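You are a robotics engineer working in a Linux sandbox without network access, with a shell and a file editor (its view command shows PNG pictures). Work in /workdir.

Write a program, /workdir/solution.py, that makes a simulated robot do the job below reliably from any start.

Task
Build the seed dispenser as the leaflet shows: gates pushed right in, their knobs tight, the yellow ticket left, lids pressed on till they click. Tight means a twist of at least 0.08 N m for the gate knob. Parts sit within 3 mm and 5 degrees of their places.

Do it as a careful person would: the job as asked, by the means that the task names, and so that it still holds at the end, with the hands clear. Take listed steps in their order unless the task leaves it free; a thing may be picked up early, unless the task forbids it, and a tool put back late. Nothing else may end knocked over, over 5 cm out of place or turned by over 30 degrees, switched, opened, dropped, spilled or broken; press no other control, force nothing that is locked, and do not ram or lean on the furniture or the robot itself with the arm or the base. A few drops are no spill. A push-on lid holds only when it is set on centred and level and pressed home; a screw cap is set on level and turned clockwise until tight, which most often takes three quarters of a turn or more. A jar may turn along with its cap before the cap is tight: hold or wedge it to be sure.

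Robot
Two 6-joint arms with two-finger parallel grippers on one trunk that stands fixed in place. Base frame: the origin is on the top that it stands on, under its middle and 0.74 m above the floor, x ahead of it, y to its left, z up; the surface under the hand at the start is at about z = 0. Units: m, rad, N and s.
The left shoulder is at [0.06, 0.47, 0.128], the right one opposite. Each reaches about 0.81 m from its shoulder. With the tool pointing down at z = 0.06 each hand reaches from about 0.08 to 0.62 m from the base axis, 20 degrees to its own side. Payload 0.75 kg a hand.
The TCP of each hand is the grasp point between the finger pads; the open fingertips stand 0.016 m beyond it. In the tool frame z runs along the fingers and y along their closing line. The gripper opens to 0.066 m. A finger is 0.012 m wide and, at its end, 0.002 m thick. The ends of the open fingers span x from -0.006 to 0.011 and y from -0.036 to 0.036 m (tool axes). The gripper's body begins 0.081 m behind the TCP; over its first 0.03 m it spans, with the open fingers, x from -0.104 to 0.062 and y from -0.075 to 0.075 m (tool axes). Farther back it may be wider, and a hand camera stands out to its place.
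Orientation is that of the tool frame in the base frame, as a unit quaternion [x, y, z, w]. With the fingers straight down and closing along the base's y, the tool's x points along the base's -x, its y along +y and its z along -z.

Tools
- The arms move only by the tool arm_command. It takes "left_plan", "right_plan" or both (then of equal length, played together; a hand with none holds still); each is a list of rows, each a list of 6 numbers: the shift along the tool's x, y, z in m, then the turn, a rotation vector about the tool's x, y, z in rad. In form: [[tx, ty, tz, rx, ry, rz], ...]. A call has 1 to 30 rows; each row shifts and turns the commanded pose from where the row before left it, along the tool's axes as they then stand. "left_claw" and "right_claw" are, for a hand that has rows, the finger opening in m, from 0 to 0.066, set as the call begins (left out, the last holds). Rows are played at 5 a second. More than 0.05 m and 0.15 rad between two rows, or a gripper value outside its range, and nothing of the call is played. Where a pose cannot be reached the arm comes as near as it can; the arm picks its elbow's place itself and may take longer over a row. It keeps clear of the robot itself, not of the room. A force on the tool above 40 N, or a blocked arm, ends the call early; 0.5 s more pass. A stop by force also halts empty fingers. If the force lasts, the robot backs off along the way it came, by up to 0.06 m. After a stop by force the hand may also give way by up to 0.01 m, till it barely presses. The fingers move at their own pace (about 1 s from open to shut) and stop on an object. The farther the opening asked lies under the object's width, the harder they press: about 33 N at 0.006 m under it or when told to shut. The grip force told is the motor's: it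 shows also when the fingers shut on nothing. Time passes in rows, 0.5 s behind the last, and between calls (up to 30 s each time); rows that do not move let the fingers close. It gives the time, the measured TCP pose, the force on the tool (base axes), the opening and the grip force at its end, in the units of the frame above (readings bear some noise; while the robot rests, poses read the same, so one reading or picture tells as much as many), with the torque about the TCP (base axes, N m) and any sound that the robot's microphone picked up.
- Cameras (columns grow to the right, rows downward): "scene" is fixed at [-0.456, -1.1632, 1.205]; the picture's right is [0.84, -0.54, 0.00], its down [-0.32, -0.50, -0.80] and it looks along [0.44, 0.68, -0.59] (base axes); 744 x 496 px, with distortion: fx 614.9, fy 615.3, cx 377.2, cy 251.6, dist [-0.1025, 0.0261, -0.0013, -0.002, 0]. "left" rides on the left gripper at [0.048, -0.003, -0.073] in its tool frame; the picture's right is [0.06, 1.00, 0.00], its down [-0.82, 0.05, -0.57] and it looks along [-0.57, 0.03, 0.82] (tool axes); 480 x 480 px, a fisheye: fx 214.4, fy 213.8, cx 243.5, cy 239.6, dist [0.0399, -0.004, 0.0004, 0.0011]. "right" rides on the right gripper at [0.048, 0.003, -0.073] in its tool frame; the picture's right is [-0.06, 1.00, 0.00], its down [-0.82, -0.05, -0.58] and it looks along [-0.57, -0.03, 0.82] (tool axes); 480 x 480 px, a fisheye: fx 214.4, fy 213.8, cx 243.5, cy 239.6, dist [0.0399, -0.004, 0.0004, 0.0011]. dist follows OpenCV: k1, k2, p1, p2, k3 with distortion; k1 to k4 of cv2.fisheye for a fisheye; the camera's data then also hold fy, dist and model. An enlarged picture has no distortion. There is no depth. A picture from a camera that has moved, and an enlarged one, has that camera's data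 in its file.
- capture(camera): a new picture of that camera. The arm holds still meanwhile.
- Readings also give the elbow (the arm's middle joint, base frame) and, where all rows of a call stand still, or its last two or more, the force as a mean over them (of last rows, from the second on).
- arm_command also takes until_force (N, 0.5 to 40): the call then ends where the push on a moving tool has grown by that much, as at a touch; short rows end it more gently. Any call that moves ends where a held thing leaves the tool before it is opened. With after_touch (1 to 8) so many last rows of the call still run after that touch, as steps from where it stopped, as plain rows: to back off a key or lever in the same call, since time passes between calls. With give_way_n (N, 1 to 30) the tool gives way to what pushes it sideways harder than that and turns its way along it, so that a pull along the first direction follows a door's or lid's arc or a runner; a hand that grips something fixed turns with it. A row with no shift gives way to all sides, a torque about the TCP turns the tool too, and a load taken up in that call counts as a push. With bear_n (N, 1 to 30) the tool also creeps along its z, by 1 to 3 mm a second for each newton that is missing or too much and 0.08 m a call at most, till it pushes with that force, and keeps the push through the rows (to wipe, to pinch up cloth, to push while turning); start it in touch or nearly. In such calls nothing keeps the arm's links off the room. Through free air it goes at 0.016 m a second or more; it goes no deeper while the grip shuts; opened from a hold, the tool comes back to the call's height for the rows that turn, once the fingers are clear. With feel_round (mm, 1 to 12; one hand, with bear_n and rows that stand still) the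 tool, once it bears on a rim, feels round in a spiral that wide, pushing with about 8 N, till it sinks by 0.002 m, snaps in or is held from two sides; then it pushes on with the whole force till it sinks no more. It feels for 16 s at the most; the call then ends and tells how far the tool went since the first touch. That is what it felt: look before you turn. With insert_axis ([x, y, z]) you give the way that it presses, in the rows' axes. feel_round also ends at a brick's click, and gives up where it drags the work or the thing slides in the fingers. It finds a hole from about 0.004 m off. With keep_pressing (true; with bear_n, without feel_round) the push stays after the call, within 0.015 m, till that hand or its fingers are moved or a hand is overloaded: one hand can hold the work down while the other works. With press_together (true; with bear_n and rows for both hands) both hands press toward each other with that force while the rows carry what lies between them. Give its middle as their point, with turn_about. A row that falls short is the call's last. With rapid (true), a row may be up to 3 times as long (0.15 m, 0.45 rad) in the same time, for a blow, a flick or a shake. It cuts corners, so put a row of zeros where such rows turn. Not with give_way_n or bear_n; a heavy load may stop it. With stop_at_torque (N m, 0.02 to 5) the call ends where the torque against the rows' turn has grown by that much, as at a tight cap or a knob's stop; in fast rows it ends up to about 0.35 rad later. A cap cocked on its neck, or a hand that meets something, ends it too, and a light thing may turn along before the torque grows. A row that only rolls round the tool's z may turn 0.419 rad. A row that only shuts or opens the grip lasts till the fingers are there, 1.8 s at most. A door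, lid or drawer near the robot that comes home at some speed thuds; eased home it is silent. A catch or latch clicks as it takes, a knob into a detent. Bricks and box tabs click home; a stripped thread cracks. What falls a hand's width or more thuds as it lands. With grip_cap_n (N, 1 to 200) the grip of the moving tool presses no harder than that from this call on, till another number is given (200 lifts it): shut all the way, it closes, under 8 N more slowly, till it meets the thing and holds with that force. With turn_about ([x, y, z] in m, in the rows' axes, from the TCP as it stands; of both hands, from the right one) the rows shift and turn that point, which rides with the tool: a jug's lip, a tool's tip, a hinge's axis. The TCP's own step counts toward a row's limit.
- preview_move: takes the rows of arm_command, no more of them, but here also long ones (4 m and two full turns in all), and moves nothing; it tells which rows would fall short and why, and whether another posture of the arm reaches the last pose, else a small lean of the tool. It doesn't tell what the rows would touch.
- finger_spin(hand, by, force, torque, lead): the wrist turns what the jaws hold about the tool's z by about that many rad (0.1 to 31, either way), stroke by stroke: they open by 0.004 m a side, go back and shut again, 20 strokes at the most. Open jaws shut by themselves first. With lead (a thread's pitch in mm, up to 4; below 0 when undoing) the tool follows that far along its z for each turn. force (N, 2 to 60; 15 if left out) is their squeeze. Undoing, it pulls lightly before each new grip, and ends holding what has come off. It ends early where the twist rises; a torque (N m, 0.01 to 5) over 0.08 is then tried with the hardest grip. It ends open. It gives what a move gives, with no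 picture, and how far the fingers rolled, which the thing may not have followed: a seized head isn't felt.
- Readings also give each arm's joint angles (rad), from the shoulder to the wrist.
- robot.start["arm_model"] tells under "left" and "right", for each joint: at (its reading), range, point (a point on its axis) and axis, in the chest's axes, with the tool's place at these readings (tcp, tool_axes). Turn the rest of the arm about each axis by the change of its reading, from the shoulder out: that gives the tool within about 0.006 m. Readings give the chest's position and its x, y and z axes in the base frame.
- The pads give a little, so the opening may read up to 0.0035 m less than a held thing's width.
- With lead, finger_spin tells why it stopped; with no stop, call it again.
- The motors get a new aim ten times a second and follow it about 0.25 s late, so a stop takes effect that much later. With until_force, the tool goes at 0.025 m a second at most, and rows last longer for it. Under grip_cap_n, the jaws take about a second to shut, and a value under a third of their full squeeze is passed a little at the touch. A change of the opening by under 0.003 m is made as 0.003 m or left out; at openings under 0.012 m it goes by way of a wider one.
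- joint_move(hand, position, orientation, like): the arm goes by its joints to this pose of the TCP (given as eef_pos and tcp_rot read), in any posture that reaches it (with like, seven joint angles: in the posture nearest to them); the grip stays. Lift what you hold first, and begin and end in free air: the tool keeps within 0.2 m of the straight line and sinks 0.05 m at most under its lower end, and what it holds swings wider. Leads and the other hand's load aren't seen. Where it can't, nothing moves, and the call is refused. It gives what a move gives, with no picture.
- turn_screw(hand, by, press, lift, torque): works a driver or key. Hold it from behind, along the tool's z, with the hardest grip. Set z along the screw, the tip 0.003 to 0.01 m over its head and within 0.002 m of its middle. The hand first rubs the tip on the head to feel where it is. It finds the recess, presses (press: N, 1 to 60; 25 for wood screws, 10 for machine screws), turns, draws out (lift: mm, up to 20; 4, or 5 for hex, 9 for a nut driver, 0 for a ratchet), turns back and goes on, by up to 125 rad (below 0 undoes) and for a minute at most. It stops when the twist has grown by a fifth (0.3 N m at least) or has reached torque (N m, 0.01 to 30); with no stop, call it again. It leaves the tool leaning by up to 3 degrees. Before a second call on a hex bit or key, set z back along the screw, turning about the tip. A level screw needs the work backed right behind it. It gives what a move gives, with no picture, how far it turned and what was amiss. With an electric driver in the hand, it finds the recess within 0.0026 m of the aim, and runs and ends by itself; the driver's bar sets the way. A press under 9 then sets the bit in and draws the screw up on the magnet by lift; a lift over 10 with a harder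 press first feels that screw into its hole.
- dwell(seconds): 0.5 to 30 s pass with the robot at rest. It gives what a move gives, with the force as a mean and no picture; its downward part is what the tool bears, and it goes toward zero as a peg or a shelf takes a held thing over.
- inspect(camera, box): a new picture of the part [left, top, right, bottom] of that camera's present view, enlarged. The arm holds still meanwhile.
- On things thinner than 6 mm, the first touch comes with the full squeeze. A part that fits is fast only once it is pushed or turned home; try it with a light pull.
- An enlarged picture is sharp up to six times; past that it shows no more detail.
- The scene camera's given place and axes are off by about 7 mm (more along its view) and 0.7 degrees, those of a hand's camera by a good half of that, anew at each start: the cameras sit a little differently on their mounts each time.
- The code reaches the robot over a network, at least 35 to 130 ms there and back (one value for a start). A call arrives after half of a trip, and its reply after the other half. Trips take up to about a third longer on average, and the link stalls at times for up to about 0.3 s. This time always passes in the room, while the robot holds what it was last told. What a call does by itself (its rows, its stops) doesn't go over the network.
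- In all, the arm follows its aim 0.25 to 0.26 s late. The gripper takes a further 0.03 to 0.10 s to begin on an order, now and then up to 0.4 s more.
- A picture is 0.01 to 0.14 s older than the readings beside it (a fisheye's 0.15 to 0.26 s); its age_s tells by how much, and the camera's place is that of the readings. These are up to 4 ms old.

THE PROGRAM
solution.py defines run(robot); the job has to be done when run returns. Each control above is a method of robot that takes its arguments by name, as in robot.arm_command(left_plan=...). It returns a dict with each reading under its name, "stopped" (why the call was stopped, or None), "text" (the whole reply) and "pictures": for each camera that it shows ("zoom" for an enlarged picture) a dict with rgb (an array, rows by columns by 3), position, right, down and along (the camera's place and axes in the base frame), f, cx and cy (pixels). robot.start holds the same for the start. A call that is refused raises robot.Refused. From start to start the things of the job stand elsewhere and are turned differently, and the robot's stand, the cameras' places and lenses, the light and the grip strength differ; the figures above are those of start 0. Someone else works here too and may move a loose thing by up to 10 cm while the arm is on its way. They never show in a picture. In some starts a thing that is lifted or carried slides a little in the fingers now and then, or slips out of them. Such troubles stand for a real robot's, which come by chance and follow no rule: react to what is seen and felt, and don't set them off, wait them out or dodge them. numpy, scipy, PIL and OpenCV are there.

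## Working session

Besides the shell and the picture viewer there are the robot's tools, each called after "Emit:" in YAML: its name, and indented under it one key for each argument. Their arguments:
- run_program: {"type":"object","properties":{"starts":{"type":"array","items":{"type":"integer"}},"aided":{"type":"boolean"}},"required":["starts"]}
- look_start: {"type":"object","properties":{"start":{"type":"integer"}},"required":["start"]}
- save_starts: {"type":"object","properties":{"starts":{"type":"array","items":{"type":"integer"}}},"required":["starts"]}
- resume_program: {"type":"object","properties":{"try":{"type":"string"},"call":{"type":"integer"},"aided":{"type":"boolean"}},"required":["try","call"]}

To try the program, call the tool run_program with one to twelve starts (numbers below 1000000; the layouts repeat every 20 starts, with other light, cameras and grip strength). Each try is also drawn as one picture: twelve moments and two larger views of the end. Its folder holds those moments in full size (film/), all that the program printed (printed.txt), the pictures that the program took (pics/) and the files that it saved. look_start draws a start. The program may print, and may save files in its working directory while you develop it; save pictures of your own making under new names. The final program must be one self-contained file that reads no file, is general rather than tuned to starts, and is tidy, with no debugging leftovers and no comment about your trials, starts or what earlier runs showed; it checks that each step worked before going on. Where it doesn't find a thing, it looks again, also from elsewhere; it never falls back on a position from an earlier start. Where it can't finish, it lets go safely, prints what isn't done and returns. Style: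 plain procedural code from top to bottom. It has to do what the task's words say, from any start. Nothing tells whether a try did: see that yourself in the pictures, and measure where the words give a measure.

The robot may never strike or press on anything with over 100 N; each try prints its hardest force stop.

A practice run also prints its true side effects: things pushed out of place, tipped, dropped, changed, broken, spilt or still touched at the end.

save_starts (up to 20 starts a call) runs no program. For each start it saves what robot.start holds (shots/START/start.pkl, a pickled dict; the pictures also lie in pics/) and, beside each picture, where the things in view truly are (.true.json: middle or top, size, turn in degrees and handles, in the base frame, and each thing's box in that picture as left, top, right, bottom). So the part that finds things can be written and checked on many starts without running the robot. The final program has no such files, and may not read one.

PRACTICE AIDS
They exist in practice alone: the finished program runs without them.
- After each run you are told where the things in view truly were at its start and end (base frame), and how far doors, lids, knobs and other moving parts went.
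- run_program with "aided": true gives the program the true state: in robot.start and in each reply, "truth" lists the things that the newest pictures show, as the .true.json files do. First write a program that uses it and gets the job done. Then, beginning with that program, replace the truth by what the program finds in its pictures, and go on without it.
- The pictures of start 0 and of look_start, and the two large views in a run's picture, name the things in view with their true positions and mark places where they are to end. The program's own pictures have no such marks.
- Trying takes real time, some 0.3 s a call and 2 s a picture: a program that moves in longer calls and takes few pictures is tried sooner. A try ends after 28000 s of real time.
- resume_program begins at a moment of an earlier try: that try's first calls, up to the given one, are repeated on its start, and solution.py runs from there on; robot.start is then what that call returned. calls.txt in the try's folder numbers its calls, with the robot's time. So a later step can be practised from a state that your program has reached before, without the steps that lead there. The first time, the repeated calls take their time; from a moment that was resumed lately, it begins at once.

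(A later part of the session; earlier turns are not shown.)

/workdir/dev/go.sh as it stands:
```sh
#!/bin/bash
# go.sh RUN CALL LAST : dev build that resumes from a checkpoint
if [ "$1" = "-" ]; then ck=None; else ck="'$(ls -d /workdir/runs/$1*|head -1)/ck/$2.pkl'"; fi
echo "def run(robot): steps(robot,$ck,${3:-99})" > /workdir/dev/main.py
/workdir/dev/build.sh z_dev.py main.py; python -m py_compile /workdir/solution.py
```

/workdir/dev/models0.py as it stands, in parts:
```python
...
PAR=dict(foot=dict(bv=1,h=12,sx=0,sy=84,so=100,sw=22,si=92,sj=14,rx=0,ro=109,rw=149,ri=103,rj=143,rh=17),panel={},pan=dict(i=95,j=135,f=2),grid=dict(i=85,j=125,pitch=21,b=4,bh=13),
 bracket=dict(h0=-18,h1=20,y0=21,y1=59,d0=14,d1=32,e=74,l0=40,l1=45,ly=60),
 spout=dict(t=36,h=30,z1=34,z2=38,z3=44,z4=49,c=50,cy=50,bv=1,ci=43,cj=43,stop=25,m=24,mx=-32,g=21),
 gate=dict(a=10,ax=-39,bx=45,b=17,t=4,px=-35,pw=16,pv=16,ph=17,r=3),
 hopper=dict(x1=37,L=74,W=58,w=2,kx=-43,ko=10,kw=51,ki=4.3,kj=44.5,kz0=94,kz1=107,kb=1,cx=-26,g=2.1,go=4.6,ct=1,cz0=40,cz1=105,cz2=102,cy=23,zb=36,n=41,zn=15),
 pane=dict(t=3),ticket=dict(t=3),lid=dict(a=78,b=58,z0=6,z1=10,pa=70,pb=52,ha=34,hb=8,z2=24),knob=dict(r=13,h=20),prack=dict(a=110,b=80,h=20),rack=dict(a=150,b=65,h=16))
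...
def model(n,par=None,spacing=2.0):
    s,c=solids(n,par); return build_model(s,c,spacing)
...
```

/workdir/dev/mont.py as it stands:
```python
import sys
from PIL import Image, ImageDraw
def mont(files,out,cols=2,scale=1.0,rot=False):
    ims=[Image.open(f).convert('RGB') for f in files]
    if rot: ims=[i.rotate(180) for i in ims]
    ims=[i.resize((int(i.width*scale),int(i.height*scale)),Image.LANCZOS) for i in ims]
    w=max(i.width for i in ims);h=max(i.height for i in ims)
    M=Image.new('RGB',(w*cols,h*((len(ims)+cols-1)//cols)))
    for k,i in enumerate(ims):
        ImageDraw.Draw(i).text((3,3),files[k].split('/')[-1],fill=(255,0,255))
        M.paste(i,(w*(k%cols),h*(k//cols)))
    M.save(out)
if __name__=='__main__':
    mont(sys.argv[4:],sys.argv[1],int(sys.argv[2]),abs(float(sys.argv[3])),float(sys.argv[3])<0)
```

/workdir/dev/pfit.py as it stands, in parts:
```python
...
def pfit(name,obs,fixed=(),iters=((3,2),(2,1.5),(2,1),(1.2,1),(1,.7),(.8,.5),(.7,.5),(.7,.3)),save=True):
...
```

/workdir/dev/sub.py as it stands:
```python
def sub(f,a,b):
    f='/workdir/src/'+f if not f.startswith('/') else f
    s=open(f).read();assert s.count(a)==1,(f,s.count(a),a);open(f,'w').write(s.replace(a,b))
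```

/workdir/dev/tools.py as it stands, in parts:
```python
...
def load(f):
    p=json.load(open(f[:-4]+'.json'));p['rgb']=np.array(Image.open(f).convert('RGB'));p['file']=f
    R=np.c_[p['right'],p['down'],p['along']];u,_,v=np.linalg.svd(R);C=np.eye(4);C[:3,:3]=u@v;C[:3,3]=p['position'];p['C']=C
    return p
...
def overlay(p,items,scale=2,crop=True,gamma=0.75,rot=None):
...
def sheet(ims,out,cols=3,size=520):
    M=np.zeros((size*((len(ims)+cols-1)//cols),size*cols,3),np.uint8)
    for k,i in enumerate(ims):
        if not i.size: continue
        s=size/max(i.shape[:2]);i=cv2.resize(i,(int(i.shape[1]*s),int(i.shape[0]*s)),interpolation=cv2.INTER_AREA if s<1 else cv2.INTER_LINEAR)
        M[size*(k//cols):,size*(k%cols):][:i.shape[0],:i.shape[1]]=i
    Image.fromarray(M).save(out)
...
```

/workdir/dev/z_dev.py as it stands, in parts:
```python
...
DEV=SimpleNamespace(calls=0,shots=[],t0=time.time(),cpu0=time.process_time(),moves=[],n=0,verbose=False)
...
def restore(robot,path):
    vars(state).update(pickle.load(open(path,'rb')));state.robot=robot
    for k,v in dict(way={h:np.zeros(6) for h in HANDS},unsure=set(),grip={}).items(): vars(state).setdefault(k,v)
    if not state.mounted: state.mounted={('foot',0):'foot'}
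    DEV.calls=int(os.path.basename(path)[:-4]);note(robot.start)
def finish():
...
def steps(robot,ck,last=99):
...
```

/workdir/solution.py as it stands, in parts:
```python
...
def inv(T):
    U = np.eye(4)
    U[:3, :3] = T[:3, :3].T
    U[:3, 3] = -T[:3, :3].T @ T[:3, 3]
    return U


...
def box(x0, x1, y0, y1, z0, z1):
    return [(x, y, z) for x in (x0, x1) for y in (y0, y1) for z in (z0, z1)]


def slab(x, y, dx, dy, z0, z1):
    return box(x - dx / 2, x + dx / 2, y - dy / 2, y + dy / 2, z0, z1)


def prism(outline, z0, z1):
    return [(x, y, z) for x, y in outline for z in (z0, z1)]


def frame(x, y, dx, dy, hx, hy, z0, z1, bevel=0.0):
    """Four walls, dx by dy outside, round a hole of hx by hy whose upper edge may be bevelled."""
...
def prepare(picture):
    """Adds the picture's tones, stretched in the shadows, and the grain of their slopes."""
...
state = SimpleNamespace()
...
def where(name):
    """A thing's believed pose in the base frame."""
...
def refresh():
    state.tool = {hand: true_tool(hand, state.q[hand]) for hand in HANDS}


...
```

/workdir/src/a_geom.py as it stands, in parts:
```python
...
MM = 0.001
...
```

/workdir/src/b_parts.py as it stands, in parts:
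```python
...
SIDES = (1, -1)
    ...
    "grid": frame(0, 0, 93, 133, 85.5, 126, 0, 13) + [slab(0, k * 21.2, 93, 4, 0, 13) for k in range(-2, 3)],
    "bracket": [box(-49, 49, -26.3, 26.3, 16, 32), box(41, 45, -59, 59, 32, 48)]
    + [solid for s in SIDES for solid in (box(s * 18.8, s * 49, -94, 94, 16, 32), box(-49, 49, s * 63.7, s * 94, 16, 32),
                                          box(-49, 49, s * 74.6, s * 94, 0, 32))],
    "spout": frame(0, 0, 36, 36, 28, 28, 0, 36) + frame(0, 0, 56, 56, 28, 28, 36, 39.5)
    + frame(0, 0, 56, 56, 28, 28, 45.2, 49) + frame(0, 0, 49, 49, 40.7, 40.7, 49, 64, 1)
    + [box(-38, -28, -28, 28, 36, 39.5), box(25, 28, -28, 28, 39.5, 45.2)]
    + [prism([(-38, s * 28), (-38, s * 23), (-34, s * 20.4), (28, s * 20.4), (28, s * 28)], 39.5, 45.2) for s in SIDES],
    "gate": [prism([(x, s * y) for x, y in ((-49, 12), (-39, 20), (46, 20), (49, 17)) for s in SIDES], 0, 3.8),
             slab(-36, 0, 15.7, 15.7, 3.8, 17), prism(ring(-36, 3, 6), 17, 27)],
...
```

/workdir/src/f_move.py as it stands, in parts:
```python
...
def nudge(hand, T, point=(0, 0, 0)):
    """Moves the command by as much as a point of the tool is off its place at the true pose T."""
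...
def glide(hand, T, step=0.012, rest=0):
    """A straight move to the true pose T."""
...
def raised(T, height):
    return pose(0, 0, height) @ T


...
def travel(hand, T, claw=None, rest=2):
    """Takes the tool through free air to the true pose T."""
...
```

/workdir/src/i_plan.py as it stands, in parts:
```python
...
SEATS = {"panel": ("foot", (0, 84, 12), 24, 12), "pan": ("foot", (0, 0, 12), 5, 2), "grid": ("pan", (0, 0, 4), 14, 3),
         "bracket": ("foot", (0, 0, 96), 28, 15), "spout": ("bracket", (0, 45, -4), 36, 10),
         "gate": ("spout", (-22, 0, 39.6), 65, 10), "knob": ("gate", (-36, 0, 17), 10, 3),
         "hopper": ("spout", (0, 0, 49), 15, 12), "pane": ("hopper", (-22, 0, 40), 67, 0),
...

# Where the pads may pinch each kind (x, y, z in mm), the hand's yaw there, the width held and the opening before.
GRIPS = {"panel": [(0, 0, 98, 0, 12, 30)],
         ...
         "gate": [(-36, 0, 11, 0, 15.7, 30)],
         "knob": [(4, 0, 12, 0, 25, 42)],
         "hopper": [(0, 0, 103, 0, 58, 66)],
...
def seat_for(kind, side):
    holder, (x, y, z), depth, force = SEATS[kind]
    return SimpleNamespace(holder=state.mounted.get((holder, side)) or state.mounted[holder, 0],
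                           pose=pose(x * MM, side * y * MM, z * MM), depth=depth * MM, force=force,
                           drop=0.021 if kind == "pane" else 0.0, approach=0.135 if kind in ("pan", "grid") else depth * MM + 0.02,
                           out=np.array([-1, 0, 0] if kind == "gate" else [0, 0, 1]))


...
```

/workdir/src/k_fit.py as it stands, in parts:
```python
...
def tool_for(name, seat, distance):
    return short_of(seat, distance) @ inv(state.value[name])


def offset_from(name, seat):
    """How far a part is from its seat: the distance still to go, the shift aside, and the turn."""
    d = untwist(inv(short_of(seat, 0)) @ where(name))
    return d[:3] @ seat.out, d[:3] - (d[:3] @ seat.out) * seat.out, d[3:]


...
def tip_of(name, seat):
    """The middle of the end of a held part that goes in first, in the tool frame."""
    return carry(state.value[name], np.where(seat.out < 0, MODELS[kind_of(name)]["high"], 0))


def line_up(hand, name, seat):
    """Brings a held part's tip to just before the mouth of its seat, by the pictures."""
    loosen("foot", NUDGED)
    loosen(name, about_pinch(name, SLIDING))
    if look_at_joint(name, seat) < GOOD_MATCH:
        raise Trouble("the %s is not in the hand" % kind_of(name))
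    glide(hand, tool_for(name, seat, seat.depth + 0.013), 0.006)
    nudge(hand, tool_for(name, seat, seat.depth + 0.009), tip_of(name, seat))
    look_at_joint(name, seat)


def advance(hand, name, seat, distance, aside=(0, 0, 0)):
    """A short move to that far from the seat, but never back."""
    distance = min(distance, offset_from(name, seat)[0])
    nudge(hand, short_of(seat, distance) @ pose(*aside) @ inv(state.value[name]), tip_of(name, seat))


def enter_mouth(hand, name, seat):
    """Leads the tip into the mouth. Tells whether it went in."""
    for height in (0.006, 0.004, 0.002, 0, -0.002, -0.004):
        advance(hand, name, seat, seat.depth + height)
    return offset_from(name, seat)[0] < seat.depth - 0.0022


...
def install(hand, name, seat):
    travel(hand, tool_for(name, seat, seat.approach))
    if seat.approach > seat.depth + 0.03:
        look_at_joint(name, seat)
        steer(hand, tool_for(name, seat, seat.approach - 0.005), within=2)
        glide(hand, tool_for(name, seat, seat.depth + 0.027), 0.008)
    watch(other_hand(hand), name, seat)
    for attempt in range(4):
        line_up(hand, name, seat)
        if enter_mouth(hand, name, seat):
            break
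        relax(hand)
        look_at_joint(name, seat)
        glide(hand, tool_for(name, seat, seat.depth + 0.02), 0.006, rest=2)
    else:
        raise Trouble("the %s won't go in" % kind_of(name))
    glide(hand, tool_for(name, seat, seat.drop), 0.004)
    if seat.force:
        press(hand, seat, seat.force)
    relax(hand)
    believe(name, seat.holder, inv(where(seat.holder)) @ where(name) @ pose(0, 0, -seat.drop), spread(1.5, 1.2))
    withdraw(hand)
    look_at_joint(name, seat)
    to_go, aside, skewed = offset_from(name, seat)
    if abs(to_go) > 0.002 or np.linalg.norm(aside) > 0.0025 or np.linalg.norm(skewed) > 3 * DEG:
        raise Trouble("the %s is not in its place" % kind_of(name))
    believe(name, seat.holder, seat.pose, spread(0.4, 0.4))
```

View /tmp/a.png

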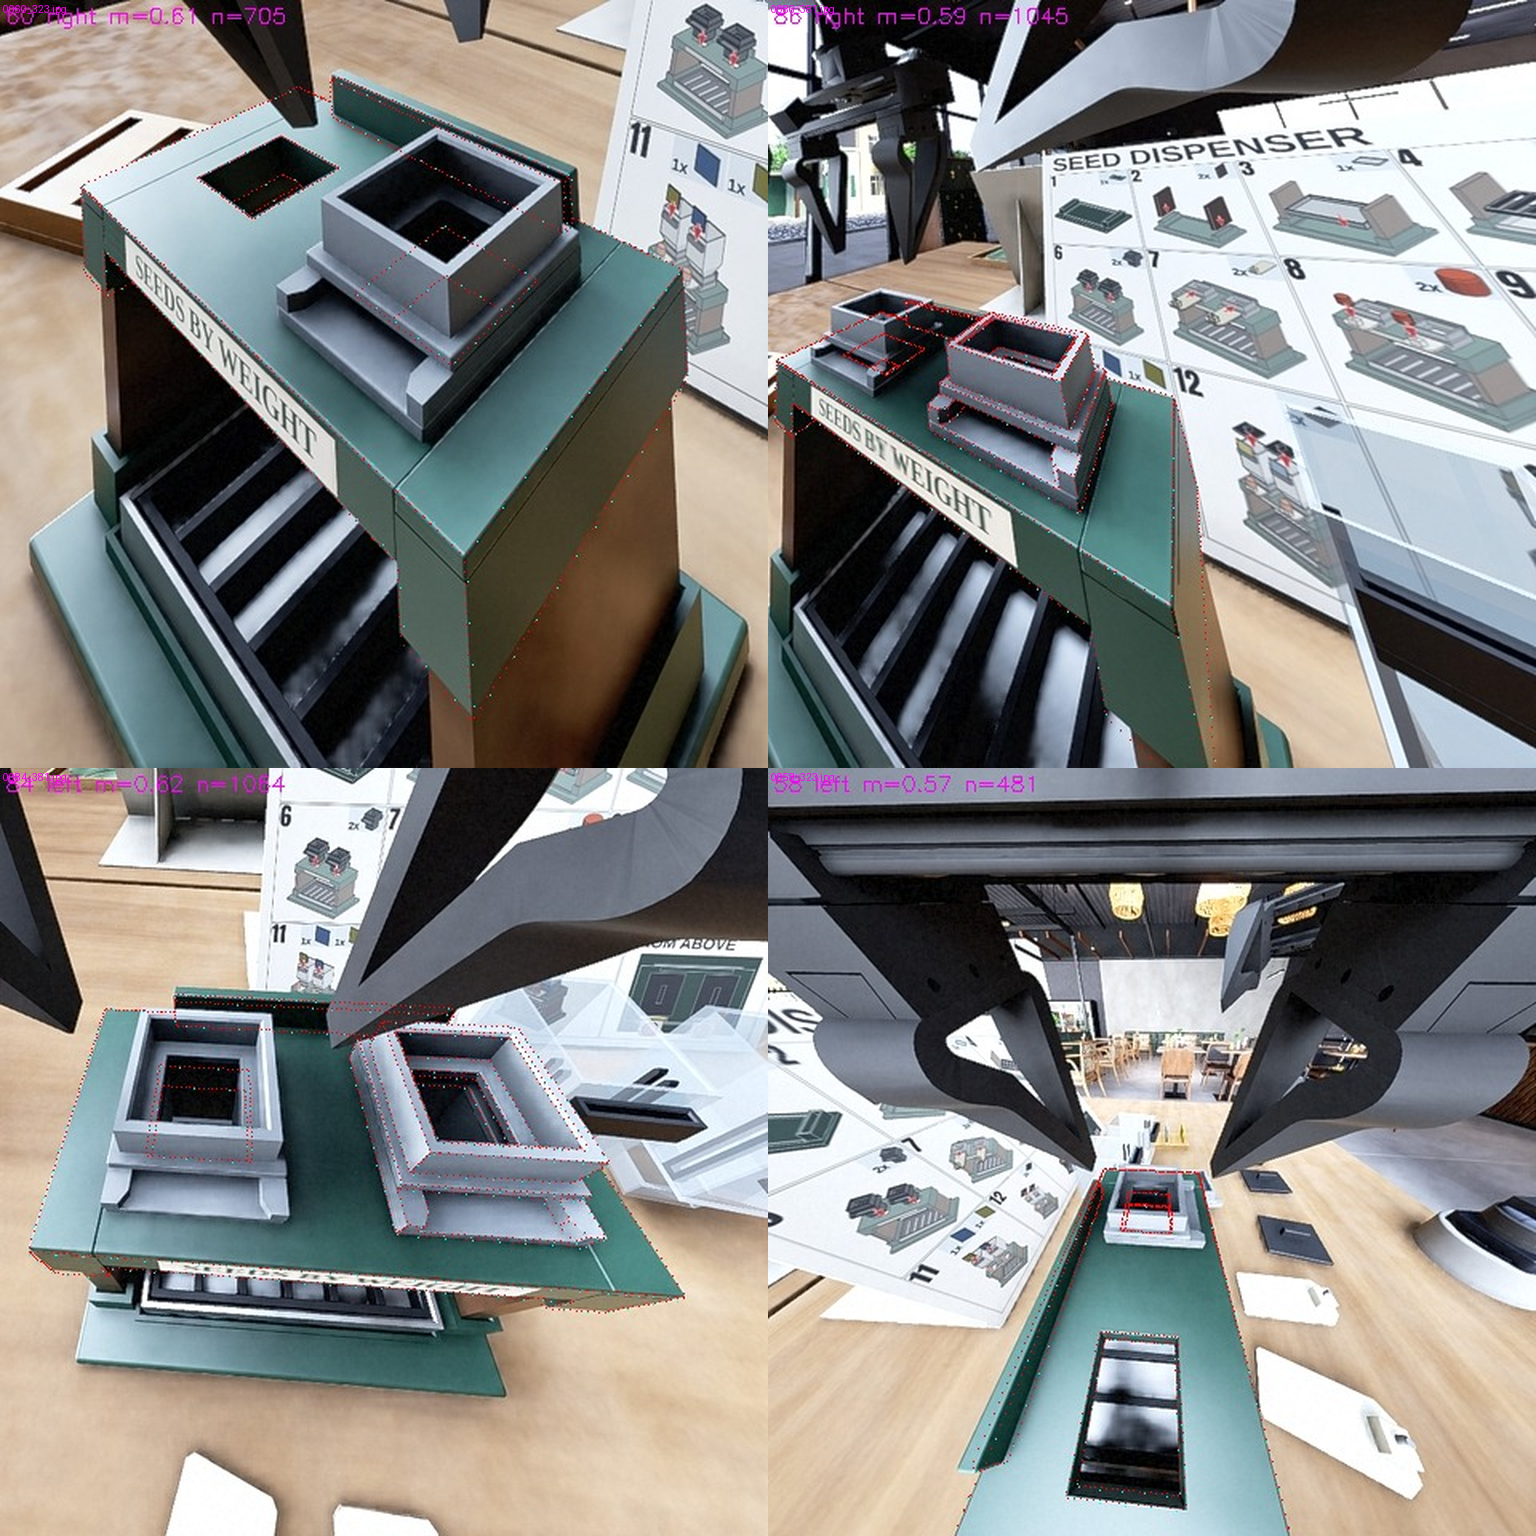

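```bash
cd /workdir && cat dev/tools.py && cat > dev/ph.py <<'E'
import sys,pickle,glob
sys.path.insert(0,'/workdir');sys.path.insert(0,'/workdir/dev')
import numpy as np
import solution as S
def ph(run,call):
    st,rep,v=pickle.load(open(glob.glob('/workdir/runs/%03d_*/ph/%d.pkl'%(run,call))[0],'rb'))
    vars(S.state).update(st);S.state.reply=rep;S.refresh()
    return S.prepare(v)
def ob(run,call,name):
    v=ph(run,call);return [v,S.inv(S.where(v['hand']+' camera'))@S.where(name)]
E
ls runs/018_start1/ph | sort -n | tr '\n' ' '
cat > dev/v1.py <<'E'
from pfit import *
import models0
from ph import ob
def sh(s,x,y,z): return [[(a+x,b+y,c+z) for a,b,c in q] for q in s]
def asm(p):
    s=[slab(0,0,139,199,0,12)]+[w for k in(-1,1) for w in frame(0,k*84,98.8,20.8,90.8,12.8,12,36)]+[slab(0,k*84,90,12,12,124) for k in(-1,1)]
    s+=[box(-49,49,-74.6,74.6,p.d0,p.d1),box(41,45,-59,59,p.d1,p.lip)]+[box(-49,49,k*74.6,k*94,p.b,p.d1) for k in(-1,1)]
    for k in(-1,1):
        s+=sh(frame(0,0,p.t,p.t,28,28,p.s0,p.d0)+frame(0,0,56,56,28,28,p.d1,p.z2)+frame(0,0,56,56,28,28,p.z3,p.z4)+frame(0,0,p.c,p.c,p.ci,p.ci,p.z4,p.top)+[box(-38,-28,-28,28,p.d1,p.z2)]+[prism([(-38,j*28),(-38,j*p.m),(p.mx,j*p.g),(28,j*p.g),(28,j*28)],p.z2,p.z3) for j in(-1,1)],0,k*45,0)
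    return s,[]
models0.asm=asm
PAR['asm']=dict(d0=113,d1=129,lip=145,b=97,t=36,s0=93,z2=132.5,z3=138.2,z4=142,top=157,c=49,ci=41,m=23,mx=-34,g=20.4)
obs=[ob(18,c,'foot') for c in(380,381,397,398,401,402,411,414)]
obs=pfit('asm',obs,save=False)
E
cd dev && python v1.py
```

```text
import json,glob,sys
from PIL import Image
from geom import *
np.set_printoptions(precision=3,suppress=True,linewidth=200)
def load(f):
    p=json.load(open(f[:-4]+'.json'));p['rgb']=np.array(Image.open(f).convert('RGB'));p['file']=f
    R=np.c_[p['right'],p['down'],p['along']];u,_,v=np.linalg.svd(R);C=np.eye(4);C[:3,:3]=u@v;C[:3,3]=p['position'];p['C']=C
    return p
def proj(p,X): return X[...,:2]/X[...,2:]*p['f']+[p['cx'],p['cy']]
def overlay(p,items,scale=2,crop=True,gamma=0.75,rot=None):
    im=(255*(p['rgb']/255.)**gamma).astype(np.uint8)
    im=cv2.resize(im,None,fx=scale,fy=scale,interpolation=cv2.INTER_CUBIC);allp=[]
    for m,T in items:
        v=~hidden(m['points'],inv(T)[:3,3],m['opaque']);uv=(proj(p,carry(T,m['points'][v]))+.5)*scale-.5;allp.append(uv)
        for x,y in np.round(uv).astype(int):
            if 0<=x<im.shape[1] and 0<=y<im.shape[0]: im[y,x]=(255,0,0); im[y,max(x-1,0)]=(255,0,0)
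    if crop:
        a=np.vstack(allp);lo=np.maximum(a.min(0)-25,0).astype(int);hi=np.maximum(a.max(0)+25,lo+10).astype(int);im=im[lo[1]:hi[1],lo[0]:hi[0]]
    if rot or (rot is None and p['rgb'].shape[1]==480): im=im[::-1,::-1]
    return np.ascontiguousarray(im)
def sheet(ims,out,cols=3,size=520):
    M=np.zeros((size*((len(ims)+cols-1)//cols),size*cols,3),np.uint8)
    for k,i in enumerate(ims):
        if not i.size: continue
        s=size/max(i.shape[:2]);i=cv2.resize(i,(int(i.shape[1]*s),int(i.shape[0]*s)),interpolation=cv2.INTER_AREA if s<1 else cv2.INTER_LINEAR)
        M[size*(k//cols):,size*(k%cols):][:i.shape[0],:i.shape[1]]=i
    Image.fromarray(M).save(out)
def back(p,uv,z):
    d=p['C'][:3,:3]@np.r_[(np.array(uv,float)-[p['cx'],p['cy']])/p['f'],1];return p['C'][:3,3]+d*(z-p['C'][2,3])/d[2]
206.pkl 210.pkl 211.pkl 214.pkl 215.pkl 228.pkl 229.pkl 232.pkl 234.pkl 242.pkl 245.pkl 246.pkl 249.pkl 250.pkl 263.pkl 264.pkl 267.pkl 269.pkl 277.pkl 279.pkl 287.pkl 290.pkl 292.pkl 301.pkl 304.pkl 305.pkl 308.pkl 309.pkl 322.pkl 323.pkl 326.pkl 328.pkl 336.pkl 338.pkl 346.pkl 349.pkl 351.pkl 359.pkl 362.pkl 363.pkl 366.pkl 367.pkl 380.pkl 381.pkl 384.pkl 386.pkl 394.pkl 397.pkl 398.pkl 401.pkl 402.pkl 410.pkl 411.pkl 413.pkl 414.pkl 417.pkl 418.pkl 426.pkl 427.pkl 429.pkl 430.pkl 433.pkl 434.pkl 442.pkl 443.pkl 445.pkl 446.pkl 449.pkl 450.pkl 458.pkl 459.pkl asm d0=114.0 d1=128.8 lip=146.2? b=97.0 t=35.8? s0=93.3 z2=132.8 z3=138.5 z4=142.3 top=157.3 c=49.0 ci=41.1? m=23.0? mx=-33.7? g=20.5 [0.55 0.55 0.23 0.48 0.23 0.49 0.46 0.54]
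```

```bash
cd /workdir/dev && cat >> v1.py <<'E'
def asm2(p):
    s,c=asm(p);return s+[box(-49.05,49.05,k*74.6,k*94.05,p.roof,p.d1) for k in(-1,1)],c
models0.asm=asm2;PAR['asm']['roof']=124.5
obs+=[ob(18,c,'foot') for c in(305,309,323,264,263)]
o2=[obs[i] for i in(1,3,5,6,7)]
pfit('asm',o2,save=False)
m=model('asm')
sheet([overlay(v,[(m,T)],2,crop=False) for v,T in (o2[1],obs[11])],'/tmp/a.png',2,960)
E
python v1.py
```

```text
asm d0=114.0 d1=128.8 lip=146.2? b=97.0 t=35.8? s0=93.3 z2=132.8 z3=138.5 z4=142.3 top=157.3 c=49.0 ci=41.1? m=23.0? mx=-33.7? g=20.5 [0.55 0.55 0.23 0.48 0.23 0.49 0.46 0.54]
asm d0=114.5 d1=129.1 lip=146.5? b=97.1 t=35.8? s0=93.5 z2=133.0 z3=138.5 z4=142.7 top=157.6 c=49.2 ci=40.8? m=22.9? mx=-33.4? g=20.8? roof=124.3 [0.54 0.54 0.5  0.47 0.54]
```

View /tmp/a.png

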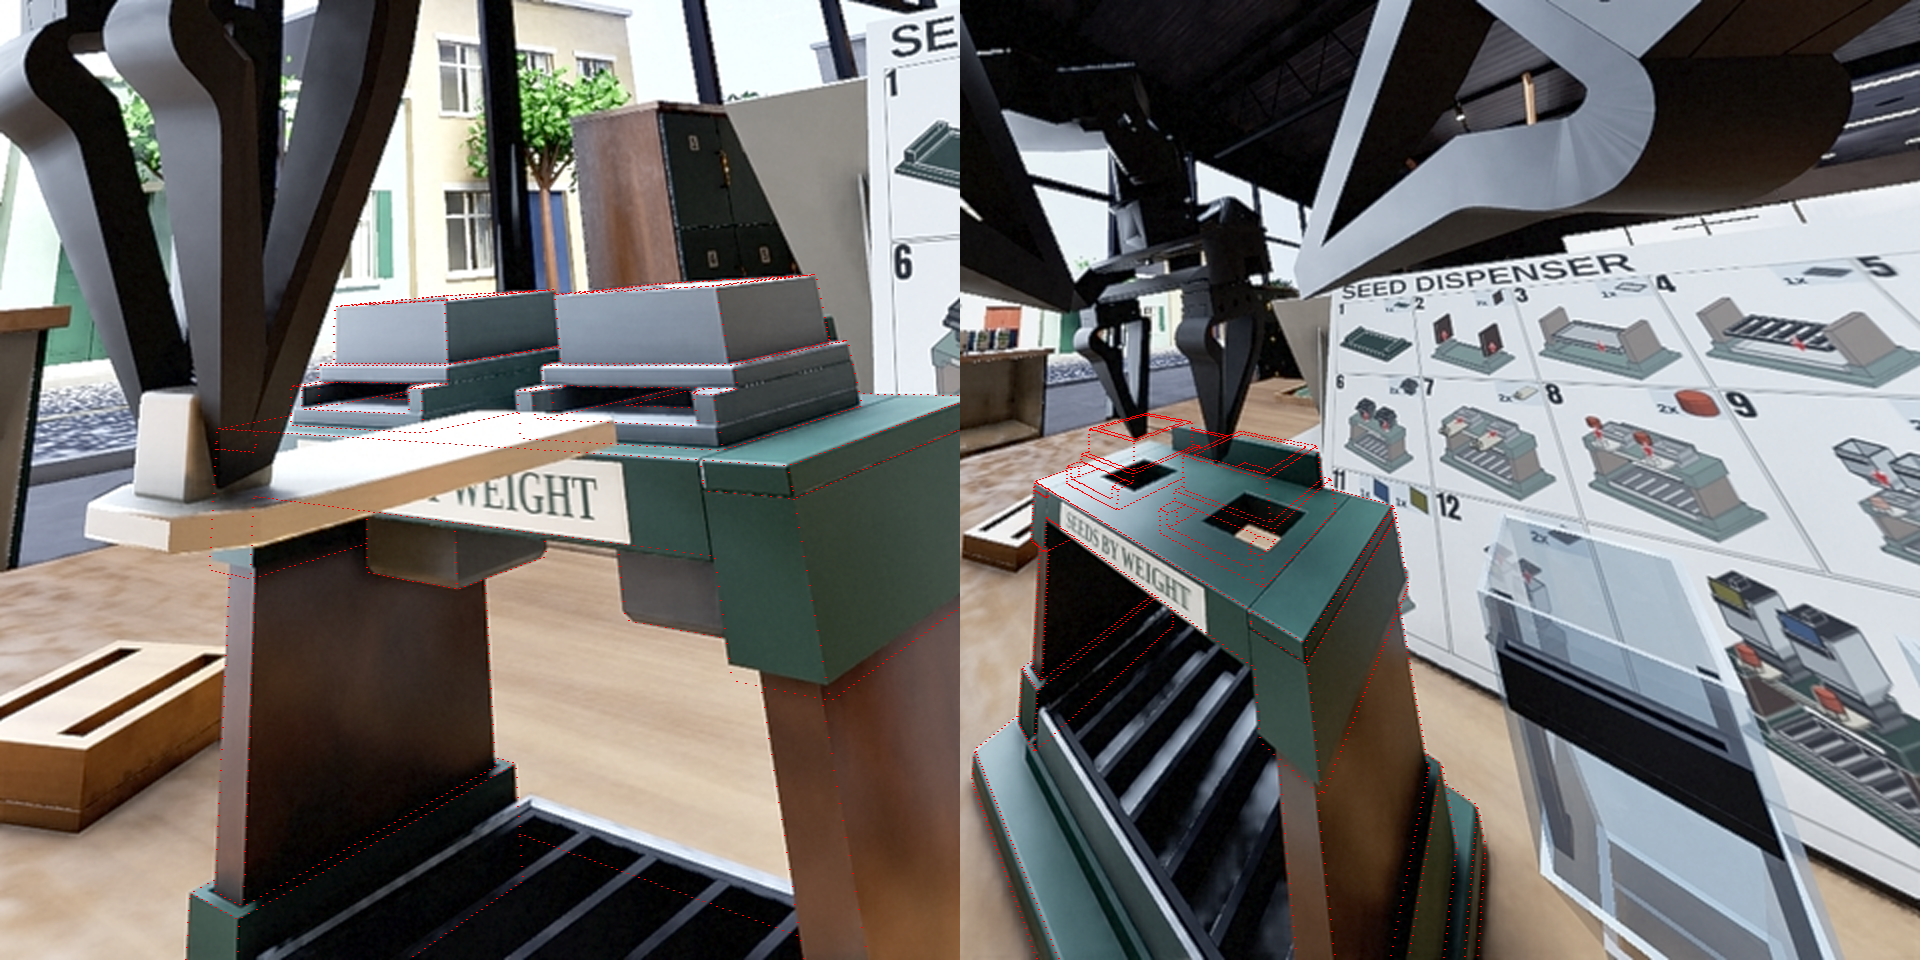

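```bash
cd /workdir && cat > /tmp/e.py <<'E'
import sys;sys.path.insert(0,'/workdir/dev')
from sub import sub
sub('b_parts.py','''    "bracket": [box(-49, 49, -26.3, 26.3, 16, 32), box(41, 45, -59, 59, 32, 48)]
    + [solid for s in SIDES for solid in (box(s * 18.8, s * 49, -94, 94, 16, 32), box(-49, 49, s * 63.7, s * 94, 16, 32),
                                          box(-49, 49, s * 74.6, s * 94, 0, 32))],
    "spout": frame(0, 0, 36, 36, 28, 28, 0, 36) + frame(0, 0, 56, 56, 28, 28, 36, 39.5)
    + frame(0, 0, 56, 56, 28, 28, 45.2, 49) + frame(0, 0, 49, 49, 40.7, 40.7, 49, 64, 1)
    + [box(-38, -28, -28, 28, 36, 39.5), box(25, 28, -28, 28, 39.5, 45.2)]
    + [prism([(-38, s * 28), (-38, s * 23), (-34, s * 20.4), (28, s * 20.4), (28, s * 28)], 39.5, 45.2) for s in SIDES],
''','''    "bracket": [box(-49, 49, -26.3, 26.3, 15.5, 30), box(41, 45, -59, 59, 30, 48)]
    + [solid for s in SIDES for solid in (box(s * 18.8, s * 49, -94, 94, 15.5, 30), box(-49, 49, s * 63.7, s * 94, 15.5, 30),
                                          box(-49, 49, s * 74.6, s * 94, 0, 30))],
    "spout": frame(0, 0, 36, 36, 28, 28, 0, 36) + frame(0, 0, 56, 56, 28, 28, 36, 39.6)
    + frame(0, 0, 56, 56, 28, 28, 45.2, 49) + frame(0, 0, 49, 49, 41, 41, 49, 64, 1)
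    + [box(-38, -28, -28, 28, 36, 39.6), box(25, 28, -28, 28, 39.6, 45.2)]
    + [prism([(-38, s * 28), (-38, s * 23), (-34, s * 20.5), (28, s * 20.5), (28, s * 28)], 39.6, 45.2) for s in SIDES],
''')
sub('i_plan.py','"bracket": ("foot", (0, 0, 96), 28, 15), "spout": ("bracket", (0, 45, -4), 36, 10),','"bracket": ("foot", (0, 0, 99), 25, 15), "spout": ("bracket", (0, 45, -6), 36, 10),')
sub('i_plan.py','"gate": ("spout", (-22, 0, 39.6), 65, 10)','"gate": ("spout", (-22, 0, 39.8), 65, 4)')
sub('i_plan.py','"knob": [(4, 0, 12, 0, 25, 42)]','"knob": [(-4, 0, 11, 0, 25, 42)]')
sub('i_plan.py','''                           out=np.array''','''                           steps=np.array(ENTRIES.get(kind, STRAIGHT_IN)) * MM, out=np.array''')
sub('i_plan.py','''# Where the pads may''','''# The steps by which a tip enters a mouth: how far before it, and how much too high (mm).
# The gate comes in high and is then laid on the shelf in front of its slot.
STRAIGHT_IN = [(6, 0), (4, 0), (2, 0), (0, 0), (-2, 0), (-4, 0)]
ENTRIES = {"gate": [(5, 3), (1, 3), (-3, 3), (-5, 1.5), (-6, 0), (-7, -0.7), (-10, -0.5), (-13, -0.3), (-16, 0)]}

# Where the pads may''')
sub('k_fit.py','''    glide(hand, tool_for(name, seat, seat.depth + 0.013), 0.006)
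    nudge(hand, tool_for(name, seat, seat.depth + 0.009), tip_of(name, seat))
''','''    glide(hand, raised(tool_for(name, seat, seat.depth + 0.013), seat.steps[0, 1]), 0.006)
    nudge(hand, raised(tool_for(name, seat, seat.depth + 0.009), seat.steps[0, 1]), tip_of(name, seat))
''')
sub('k_fit.py','''    for height in (0.006, 0.004, 0.002, 0, -0.002, -0.004):
        advance(hand, name, seat, seat.depth + height)
    return offset_from(name, seat)[0] < seat.depth - 0.0022
''','''    for before, high in seat.steps:
        advance(hand, name, seat, seat.depth + before, (0, 0, high))
    return offset_from(name, seat)[0] < seat.depth + seat.steps[-2, 0] - 0.0002
''')
sub('k_fit.py','''    travel(hand, tool_for(name, seat, seat.approach))
''','''    travel(hand, raised(tool_for(name, seat, seat.approach), seat.steps[0, 1]))
''')
sub('/workdir/dev/z_dev.py','''    DEV.calls=int(''','''    for (k,s),n in state.mounted.items():
        if k in('bracket','spout'): state.value[n]=seat_for(k,s).pose
    DEV.calls=int(''')
E
python /tmp/e.py && dev/go.sh 018 394 9 && echo ok
```

```text
ok
```

Emit:
resume_program:
  try: "018_start1"
  call: 394

```text
start 1: the program ran to its end; ended at 540 s after 25 calls; force stops 0; side effects: none; picture: runs/019_start1/film.png
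truly, at the start (base frame, m): dispenser foot middle [0.421, 0.105, 0.018], turned -88.0 degrees; bin bracket middle [0.247, 0.308, 0.024], turned -114.0 degrees; spill pan middle [0.415, 0.282, 0.009], turned 0.0 degrees; spill grid middle [0.6, 0.226, 0.007], turned -109.0 degrees; side panel middle [0.451, 0.434, 0.062], turned -67.0 degrees; spout housing middle [0.361, -0.05, 0.032], turned -80.0 degrees; slide gate middle [0.273, 0.138, 0.014], turned -105.0 degrees; seed hopper middle [0.489, -0.049, 0.058], turned -91.0 degrees; hopper pane middle [0.449, -0.253, 0.037], turned -86.0 degrees; chia price ticket middle [0.37, -0.258, 0.029], turned -86.0 degrees; side panel middle [0.469, 0.39, 0.062], turned -67.0 degrees; spout housing middle [0.367, -0.147, 0.032], turned -98.0 degrees; slide gate middle [0.268, 0.064, 0.014], turned -90.0 degrees; seed hopper middle [0.469, -0.141, 0.058], turned -96.0 degrees; hopper pane middle [0.489, -0.25, 0.037], turned -86.0 degrees; flax price ticket middle [0.41, -0.256, 0.029], turned -86.0 degrees
truly, at the end (base frame, m): dispenser foot middle [0.421, 0.105, 0.018], turned -88.0 degrees; bin bracket middle [0.421, 0.105, 0.123], turned -88.0 degrees; spill pan middle [0.421, 0.104, 0.021], turned 92.0 degrees; spill grid middle [0.422, 0.104, 0.023], turned -88.0 degrees; side panel middle [0.424, 0.021, 0.068], turned -88.0 degrees; spout housing middle [0.415, 0.15, 0.125], turned -88.0 degrees; slide gate middle [0.396, 0.058, 0.147], turned -88.0 degrees; seed hopper middle [0.489, -0.049, 0.058], turned -91.0 degrees; hopper pane middle [0.449, -0.253, 0.037], turned -86.0 degrees; chia price ticket middle [0.37, -0.258, 0.029], turned -86.0 degrees; side panel middle [0.418, 0.189, 0.068], turned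 -88.0 degrees; spout housing middle [0.418, 0.059, 0.125], turned -88.0 degrees; slide gate middle [0.268, 0.064, 0.014], turned -90.0 degrees; seed hopper middle [0.469, -0.141, 0.058], turned -96.0 degrees; hopper pane middle [0.489, -0.25, 0.037], turned -86.0 degrees; flax price ticket middle [0.41, -0.256, 0.029], turned -86.0 degrees
8.0 aside [ 0.  -0.9  1.9] turn [0.  0.  0.1] F [0.0, -0.9, 1.6] M [0.15, 0.03, 0.04] e [-0.3  0.2  0.3  0.4 -0.5 -0.5] op 14.9
[408 529s]     mv go 57.8 aside [ 0.  -1.1  0.6] turn [-0.2  0.1  0.2] F [2.9, -4.7, 2.0] M [0.09, -0.1, 0.04] e [-0.3 -1.   0.7  0.2 -0.7 -0.3] op 14.9
[409 529s]     mv go 56.4 aside [ 0.  -0.6  0.4] turn [-0.2  0.1  0.1] F [2.6, -6.6, 3.0] M [0.17, -0.15, 0.1] e [-0.4 -0.9  0.7  0.1 -0.8 -0.5] op 14.9
[410 530s]     mv go 51.7 aside [0.  0.1 0.4] turn [-0.5 -0.  -0.1] F [-1.5, 0.1, 1.4] M [0.17, -0.07, 0.06] e [-0.4  0.4  0.2  0.1 -0.3 -0.3] op 14.9
[411 531s]     mv go 50.5 aside [0.  0.2 0.2] turn [-0.4 -0.2 -0.3] F [-3.2, 4.0, 2.5] M [-0.04, -0.23, -0.01] e [-0.6  0.7 -0.3  0.1  0.2 -0.3] op 14.9
[411 531s] ENTER gate 1 True go 50.5 aside [0.  0.2 0.2] turn [-0.4 -0.2 -0.3]
[412 534s]     mv go 4.9 aside [ 0.  -1.4  0.6] turn [ 0.2  0.2 -0.2] F [-6.3, 6.4, 1.6] M [-0.12, -0.14, 0.08] e [-1.1  0.9 -0.4  0.1 -0.2 -0.6] op 14.9
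[413 535s]     mv go 4.3 aside [ 0.  -2.5  0.7] turn [0.2 0.4 0. ] F [-8.4, 7.5, 2.0] M [-0.06, -0.17, 0.16] e [-1.3  0.8 -0.2 -0.  -0.5 -1. ] op 14.9
[414 536s]     mv go 4.9 aside [ 0.  -0.8  0.6] turn [0.6 0.5 0.3] F [-3.2, 5.0, -2.0] M [-0.11, -0.01, -0.03] e [-0.1 -0.   0.   0.2 -0.4 -0.2] op 14.9
[419 540s]   accept #13 l foot m=0.48 n=1138 d [-0.7 -0.3  0.3  0.1  0.3  0. ] sd [1.1 1.1 0.8 0.2 0.2 0.3]
[419 540s]   accept #14 l spout 2 m=0.66 n=478 d [ 0.6 -0.1 -0.2  0.  -0.   0.1] sd [0.4 0.3 0.3 0.2 0.2 0.3]
[419 540s]   accept #15 r foot m=0.60 n=1023 d [ 0.3 -0.1 -0.1  0.   0.1  0. ] sd [0.4 0.4 0.2 0.1 0.1 0.1]
[419 540s]   accept #16 r spout 2 m=0.67 n=392 d [ 0.7 -0.5 -0.  -0.   0.  -0. ] sd [0.3 0.3 0.2 0.1 0.1 0.2]
[419 540s]   accept #17 l gate 1 m=0.55 n=182 d [-0.2  0.8 -0.8 -0.1  0.8  0.3] sd [1.5 1.5 1.5 1.2 1.2 1.2]
[419 540s]   accept #18 r gate 1 m=0.48 n=187 d [ 0.6 -0.2  0.5 -0.3 -0.6  0.3] sd [0.4 0.3 0.5 0.4 0.5 0.3]
[419 540s]   LOOK gate 1 m=0.55 go 4.9 aside [ 0.  -0.2  0.3] turn [0.3 0.8 0.7]
Traceback (most recent call last):
  File "solution.py", line 1756, in steps
    n=held_in('left')[0];install('left',n,seat_for(kind,side));state.mounted[kind,side]=n;checkpoint('done')
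                         ~~~~~~~^^^^^^^^^^^^^^^^^^^^^^^^^^^^^^
  File "solution.py", line 1728, in g
    r=f(*a,**k)
  File "solution.py", line 1645, in install
    raise Trouble("the %s is not in its place" % kind_of(name))
<run_path>.Trouble: the gate is not in its place
[419 540s] END real 235 cpu 3
```

```bash
cd /workdir && for r in 002 003 004 005; do echo $r $(ls runs/${r}_start1/pics/*.png | xargs -n1 basename | tr '\n' ' '); done; ls pics; python dev/mont.py /tmp/a.png 8 0.4 $(ls runs/003_start1/pics/*zoom.png runs/004_start1/pics/*zoom.png| head -40)
```

```text
002 000_left.png 000_right.png 000_scene.png
003 000_left.png 000_right.png 000_scene.png 001_zoom.png 002_zoom.png 003_zoom.png 004_zoom.png 005_zoom.png 006_zoom.png
004 000_left.png 000_right.png 000_scene.png 011_scene.png 012_zoom.png 013_zoom.png 014_zoom.png 015_zoom.png 016_zoom.png 017_zoom.png 018_zoom.png
005 000_left.png 000_right.png 000_scene.png 006_zoom.png 007_zoom.png 008_zoom.png 009_zoom.png 010_zoom.png 011_zoom.png 012_zoom.png 013_zoom.png 014_zoom.png 015_zoom.png 016_zoom.png 018_zoom.png 021_zoom.png 023_zoom.png 025_zoom.png 028_zoom.png 030_zoom.png 032_zoom.png 035_zoom.png 037_zoom.png 039_zoom.png 042_zoom.png 044_zoom.png 046_zoom.png 049_zoom.png 051_zoom.png 053_zoom.png 056_zoom.png 058_zoom.png 062_zoom.png 064_zoom.png 066_zoom.png 069_zoom.png 071_zoom.png 073_zoom.png 076_zoom.png 078_zoom.png 080_zoom.png 083_zoom.png 085_zoom.png 087_zoom.png 089_zoom.png 092_zoom.png 094_zoom.png 096_zoom.png
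```

View /tmp/a.png

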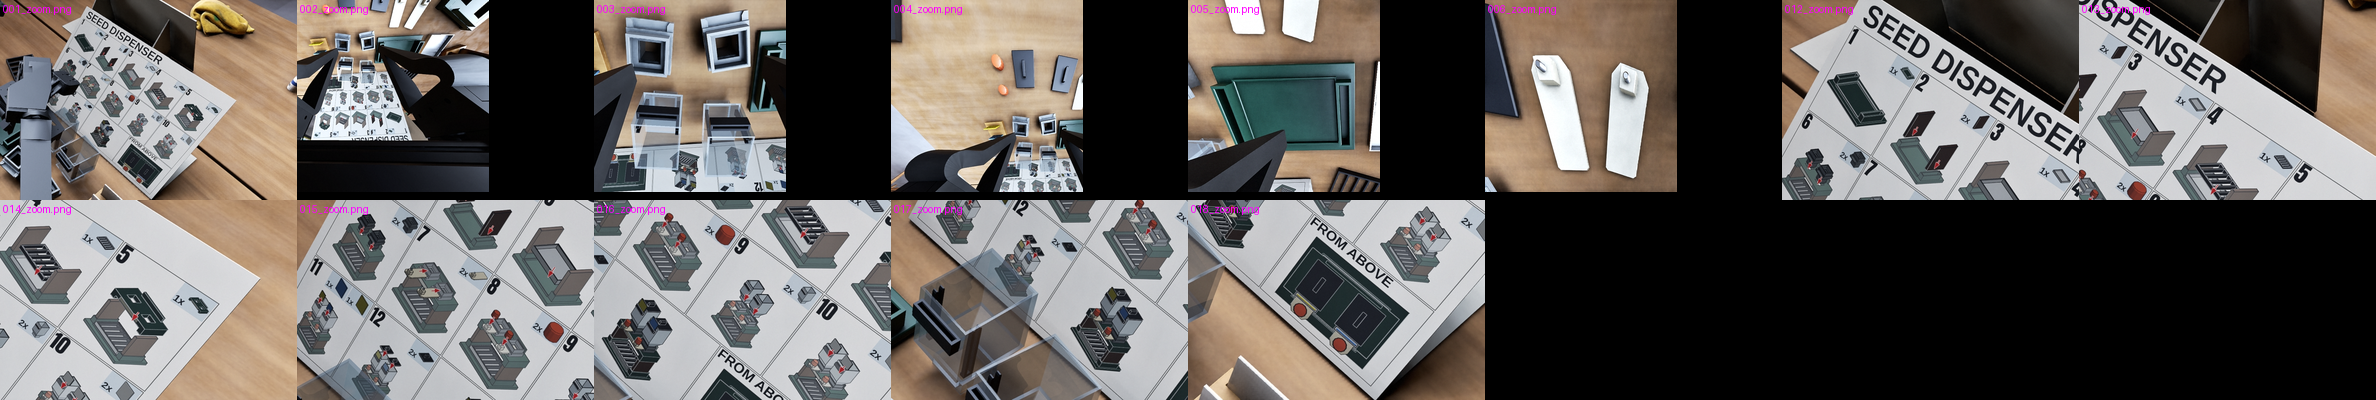

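```bash
cd /workdir && python dev/mont.py /tmp/b.png 4 0.8 runs/005_start1/pics/0{06,07,08,09,10,11,12,13,14,15,16,18}_zoom.png; python -c "
from PIL import Image
i=Image.open('runs/004_start1/pics/018_zoom.png');i.crop((200,50,600,450)).resize((1200,1200),Image.LANCZOS).save('/tmp/a.png')"
```

```text
(no output)
```

View /tmp/a.png

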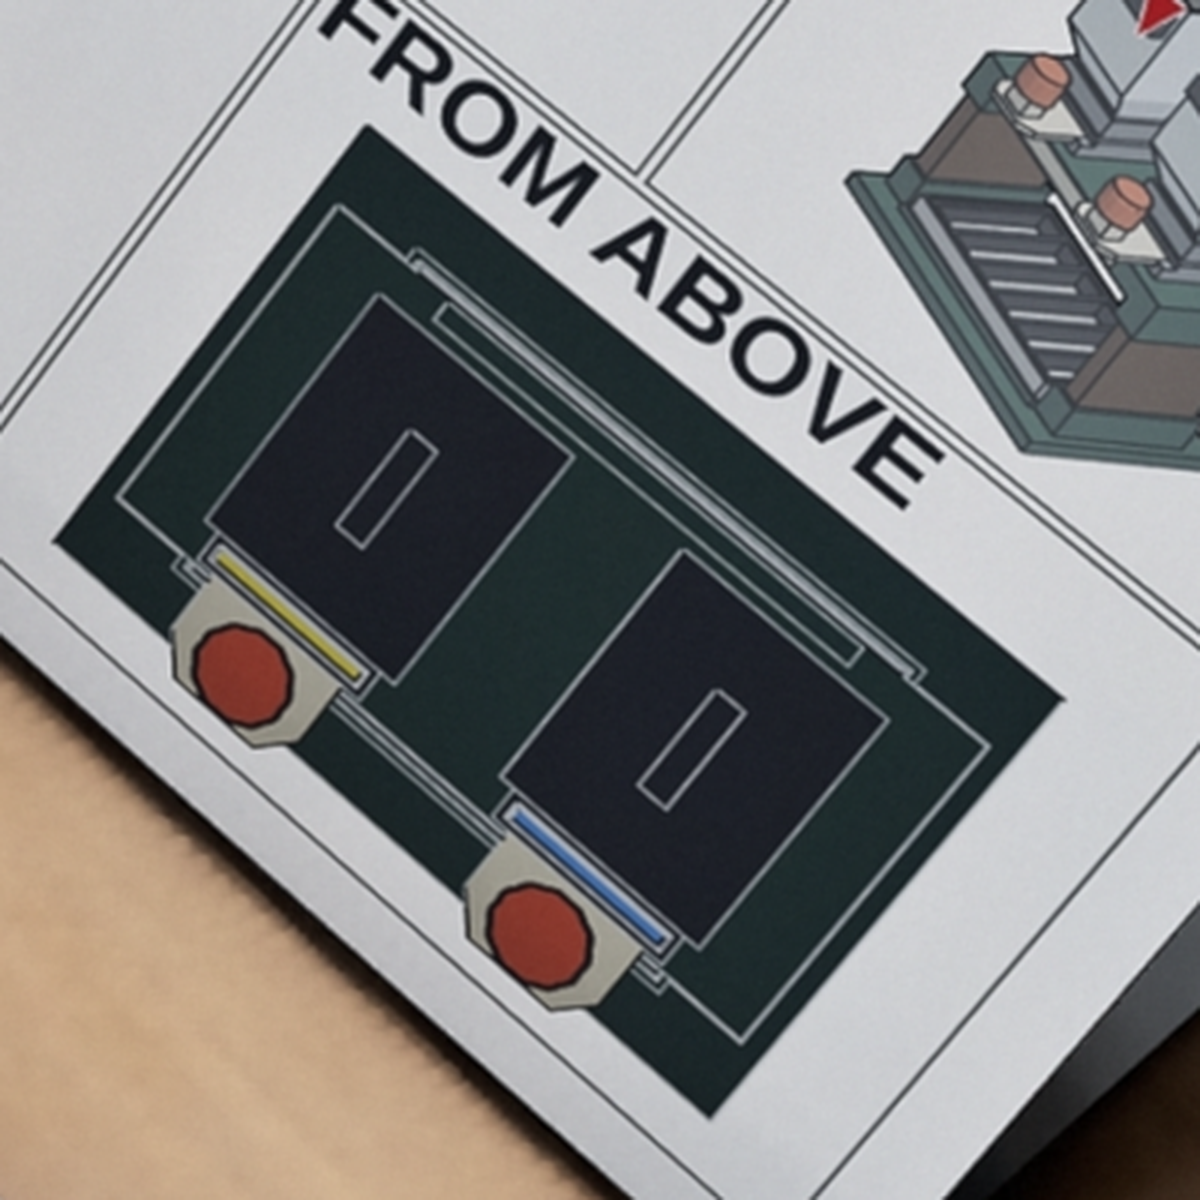

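```bash
cd /workdir && python -c "
import cv2,numpy as np
H=cv2.getPerspectiveTransform(np.float32([[366,123],[1068,699],[709,1121],[52,542]]),np.float32([[70,100],[70,-100],[-70,-100],[-70,100]]))
for n,p in dict(knobL=(242,676),knobR=(539,936),gateL1=(176,678),gateL2=(256,748),gateR1=(468,937),gateR2=(552,1010),lid1=(379,295),lid2=(206,520),br1=(338,205),br2=(116,497),kn1=(192,676),kn2=(292,676),tick=(290,615)).items(): print(n,cv2.perspectiveTransform(np.float32([[p]]),H).round(1))"
```

```text
knobL [[[-63.1  44.6]]]
knobR [[[-63.  -45.5]]]
gateL1 [[[-75.5  56.6]]]
gateL2 [[[-75.4  31.7]]]
gateR1 [[[-75.7 -33.3]]]
gateR2 [[[-75.5 -58.1]]]
lid1 [[[37.8 73.4]]]
lid2 [[[-37.6  73.7]]]
br1 [[[49.  93.7]]]
br2 [[[-49.   94.2]]]
kn1 [[[-72.2  53.9]]]
kn2 [[[-54.2  35.4]]]
tick [[[-42.1  44.5]]]
```

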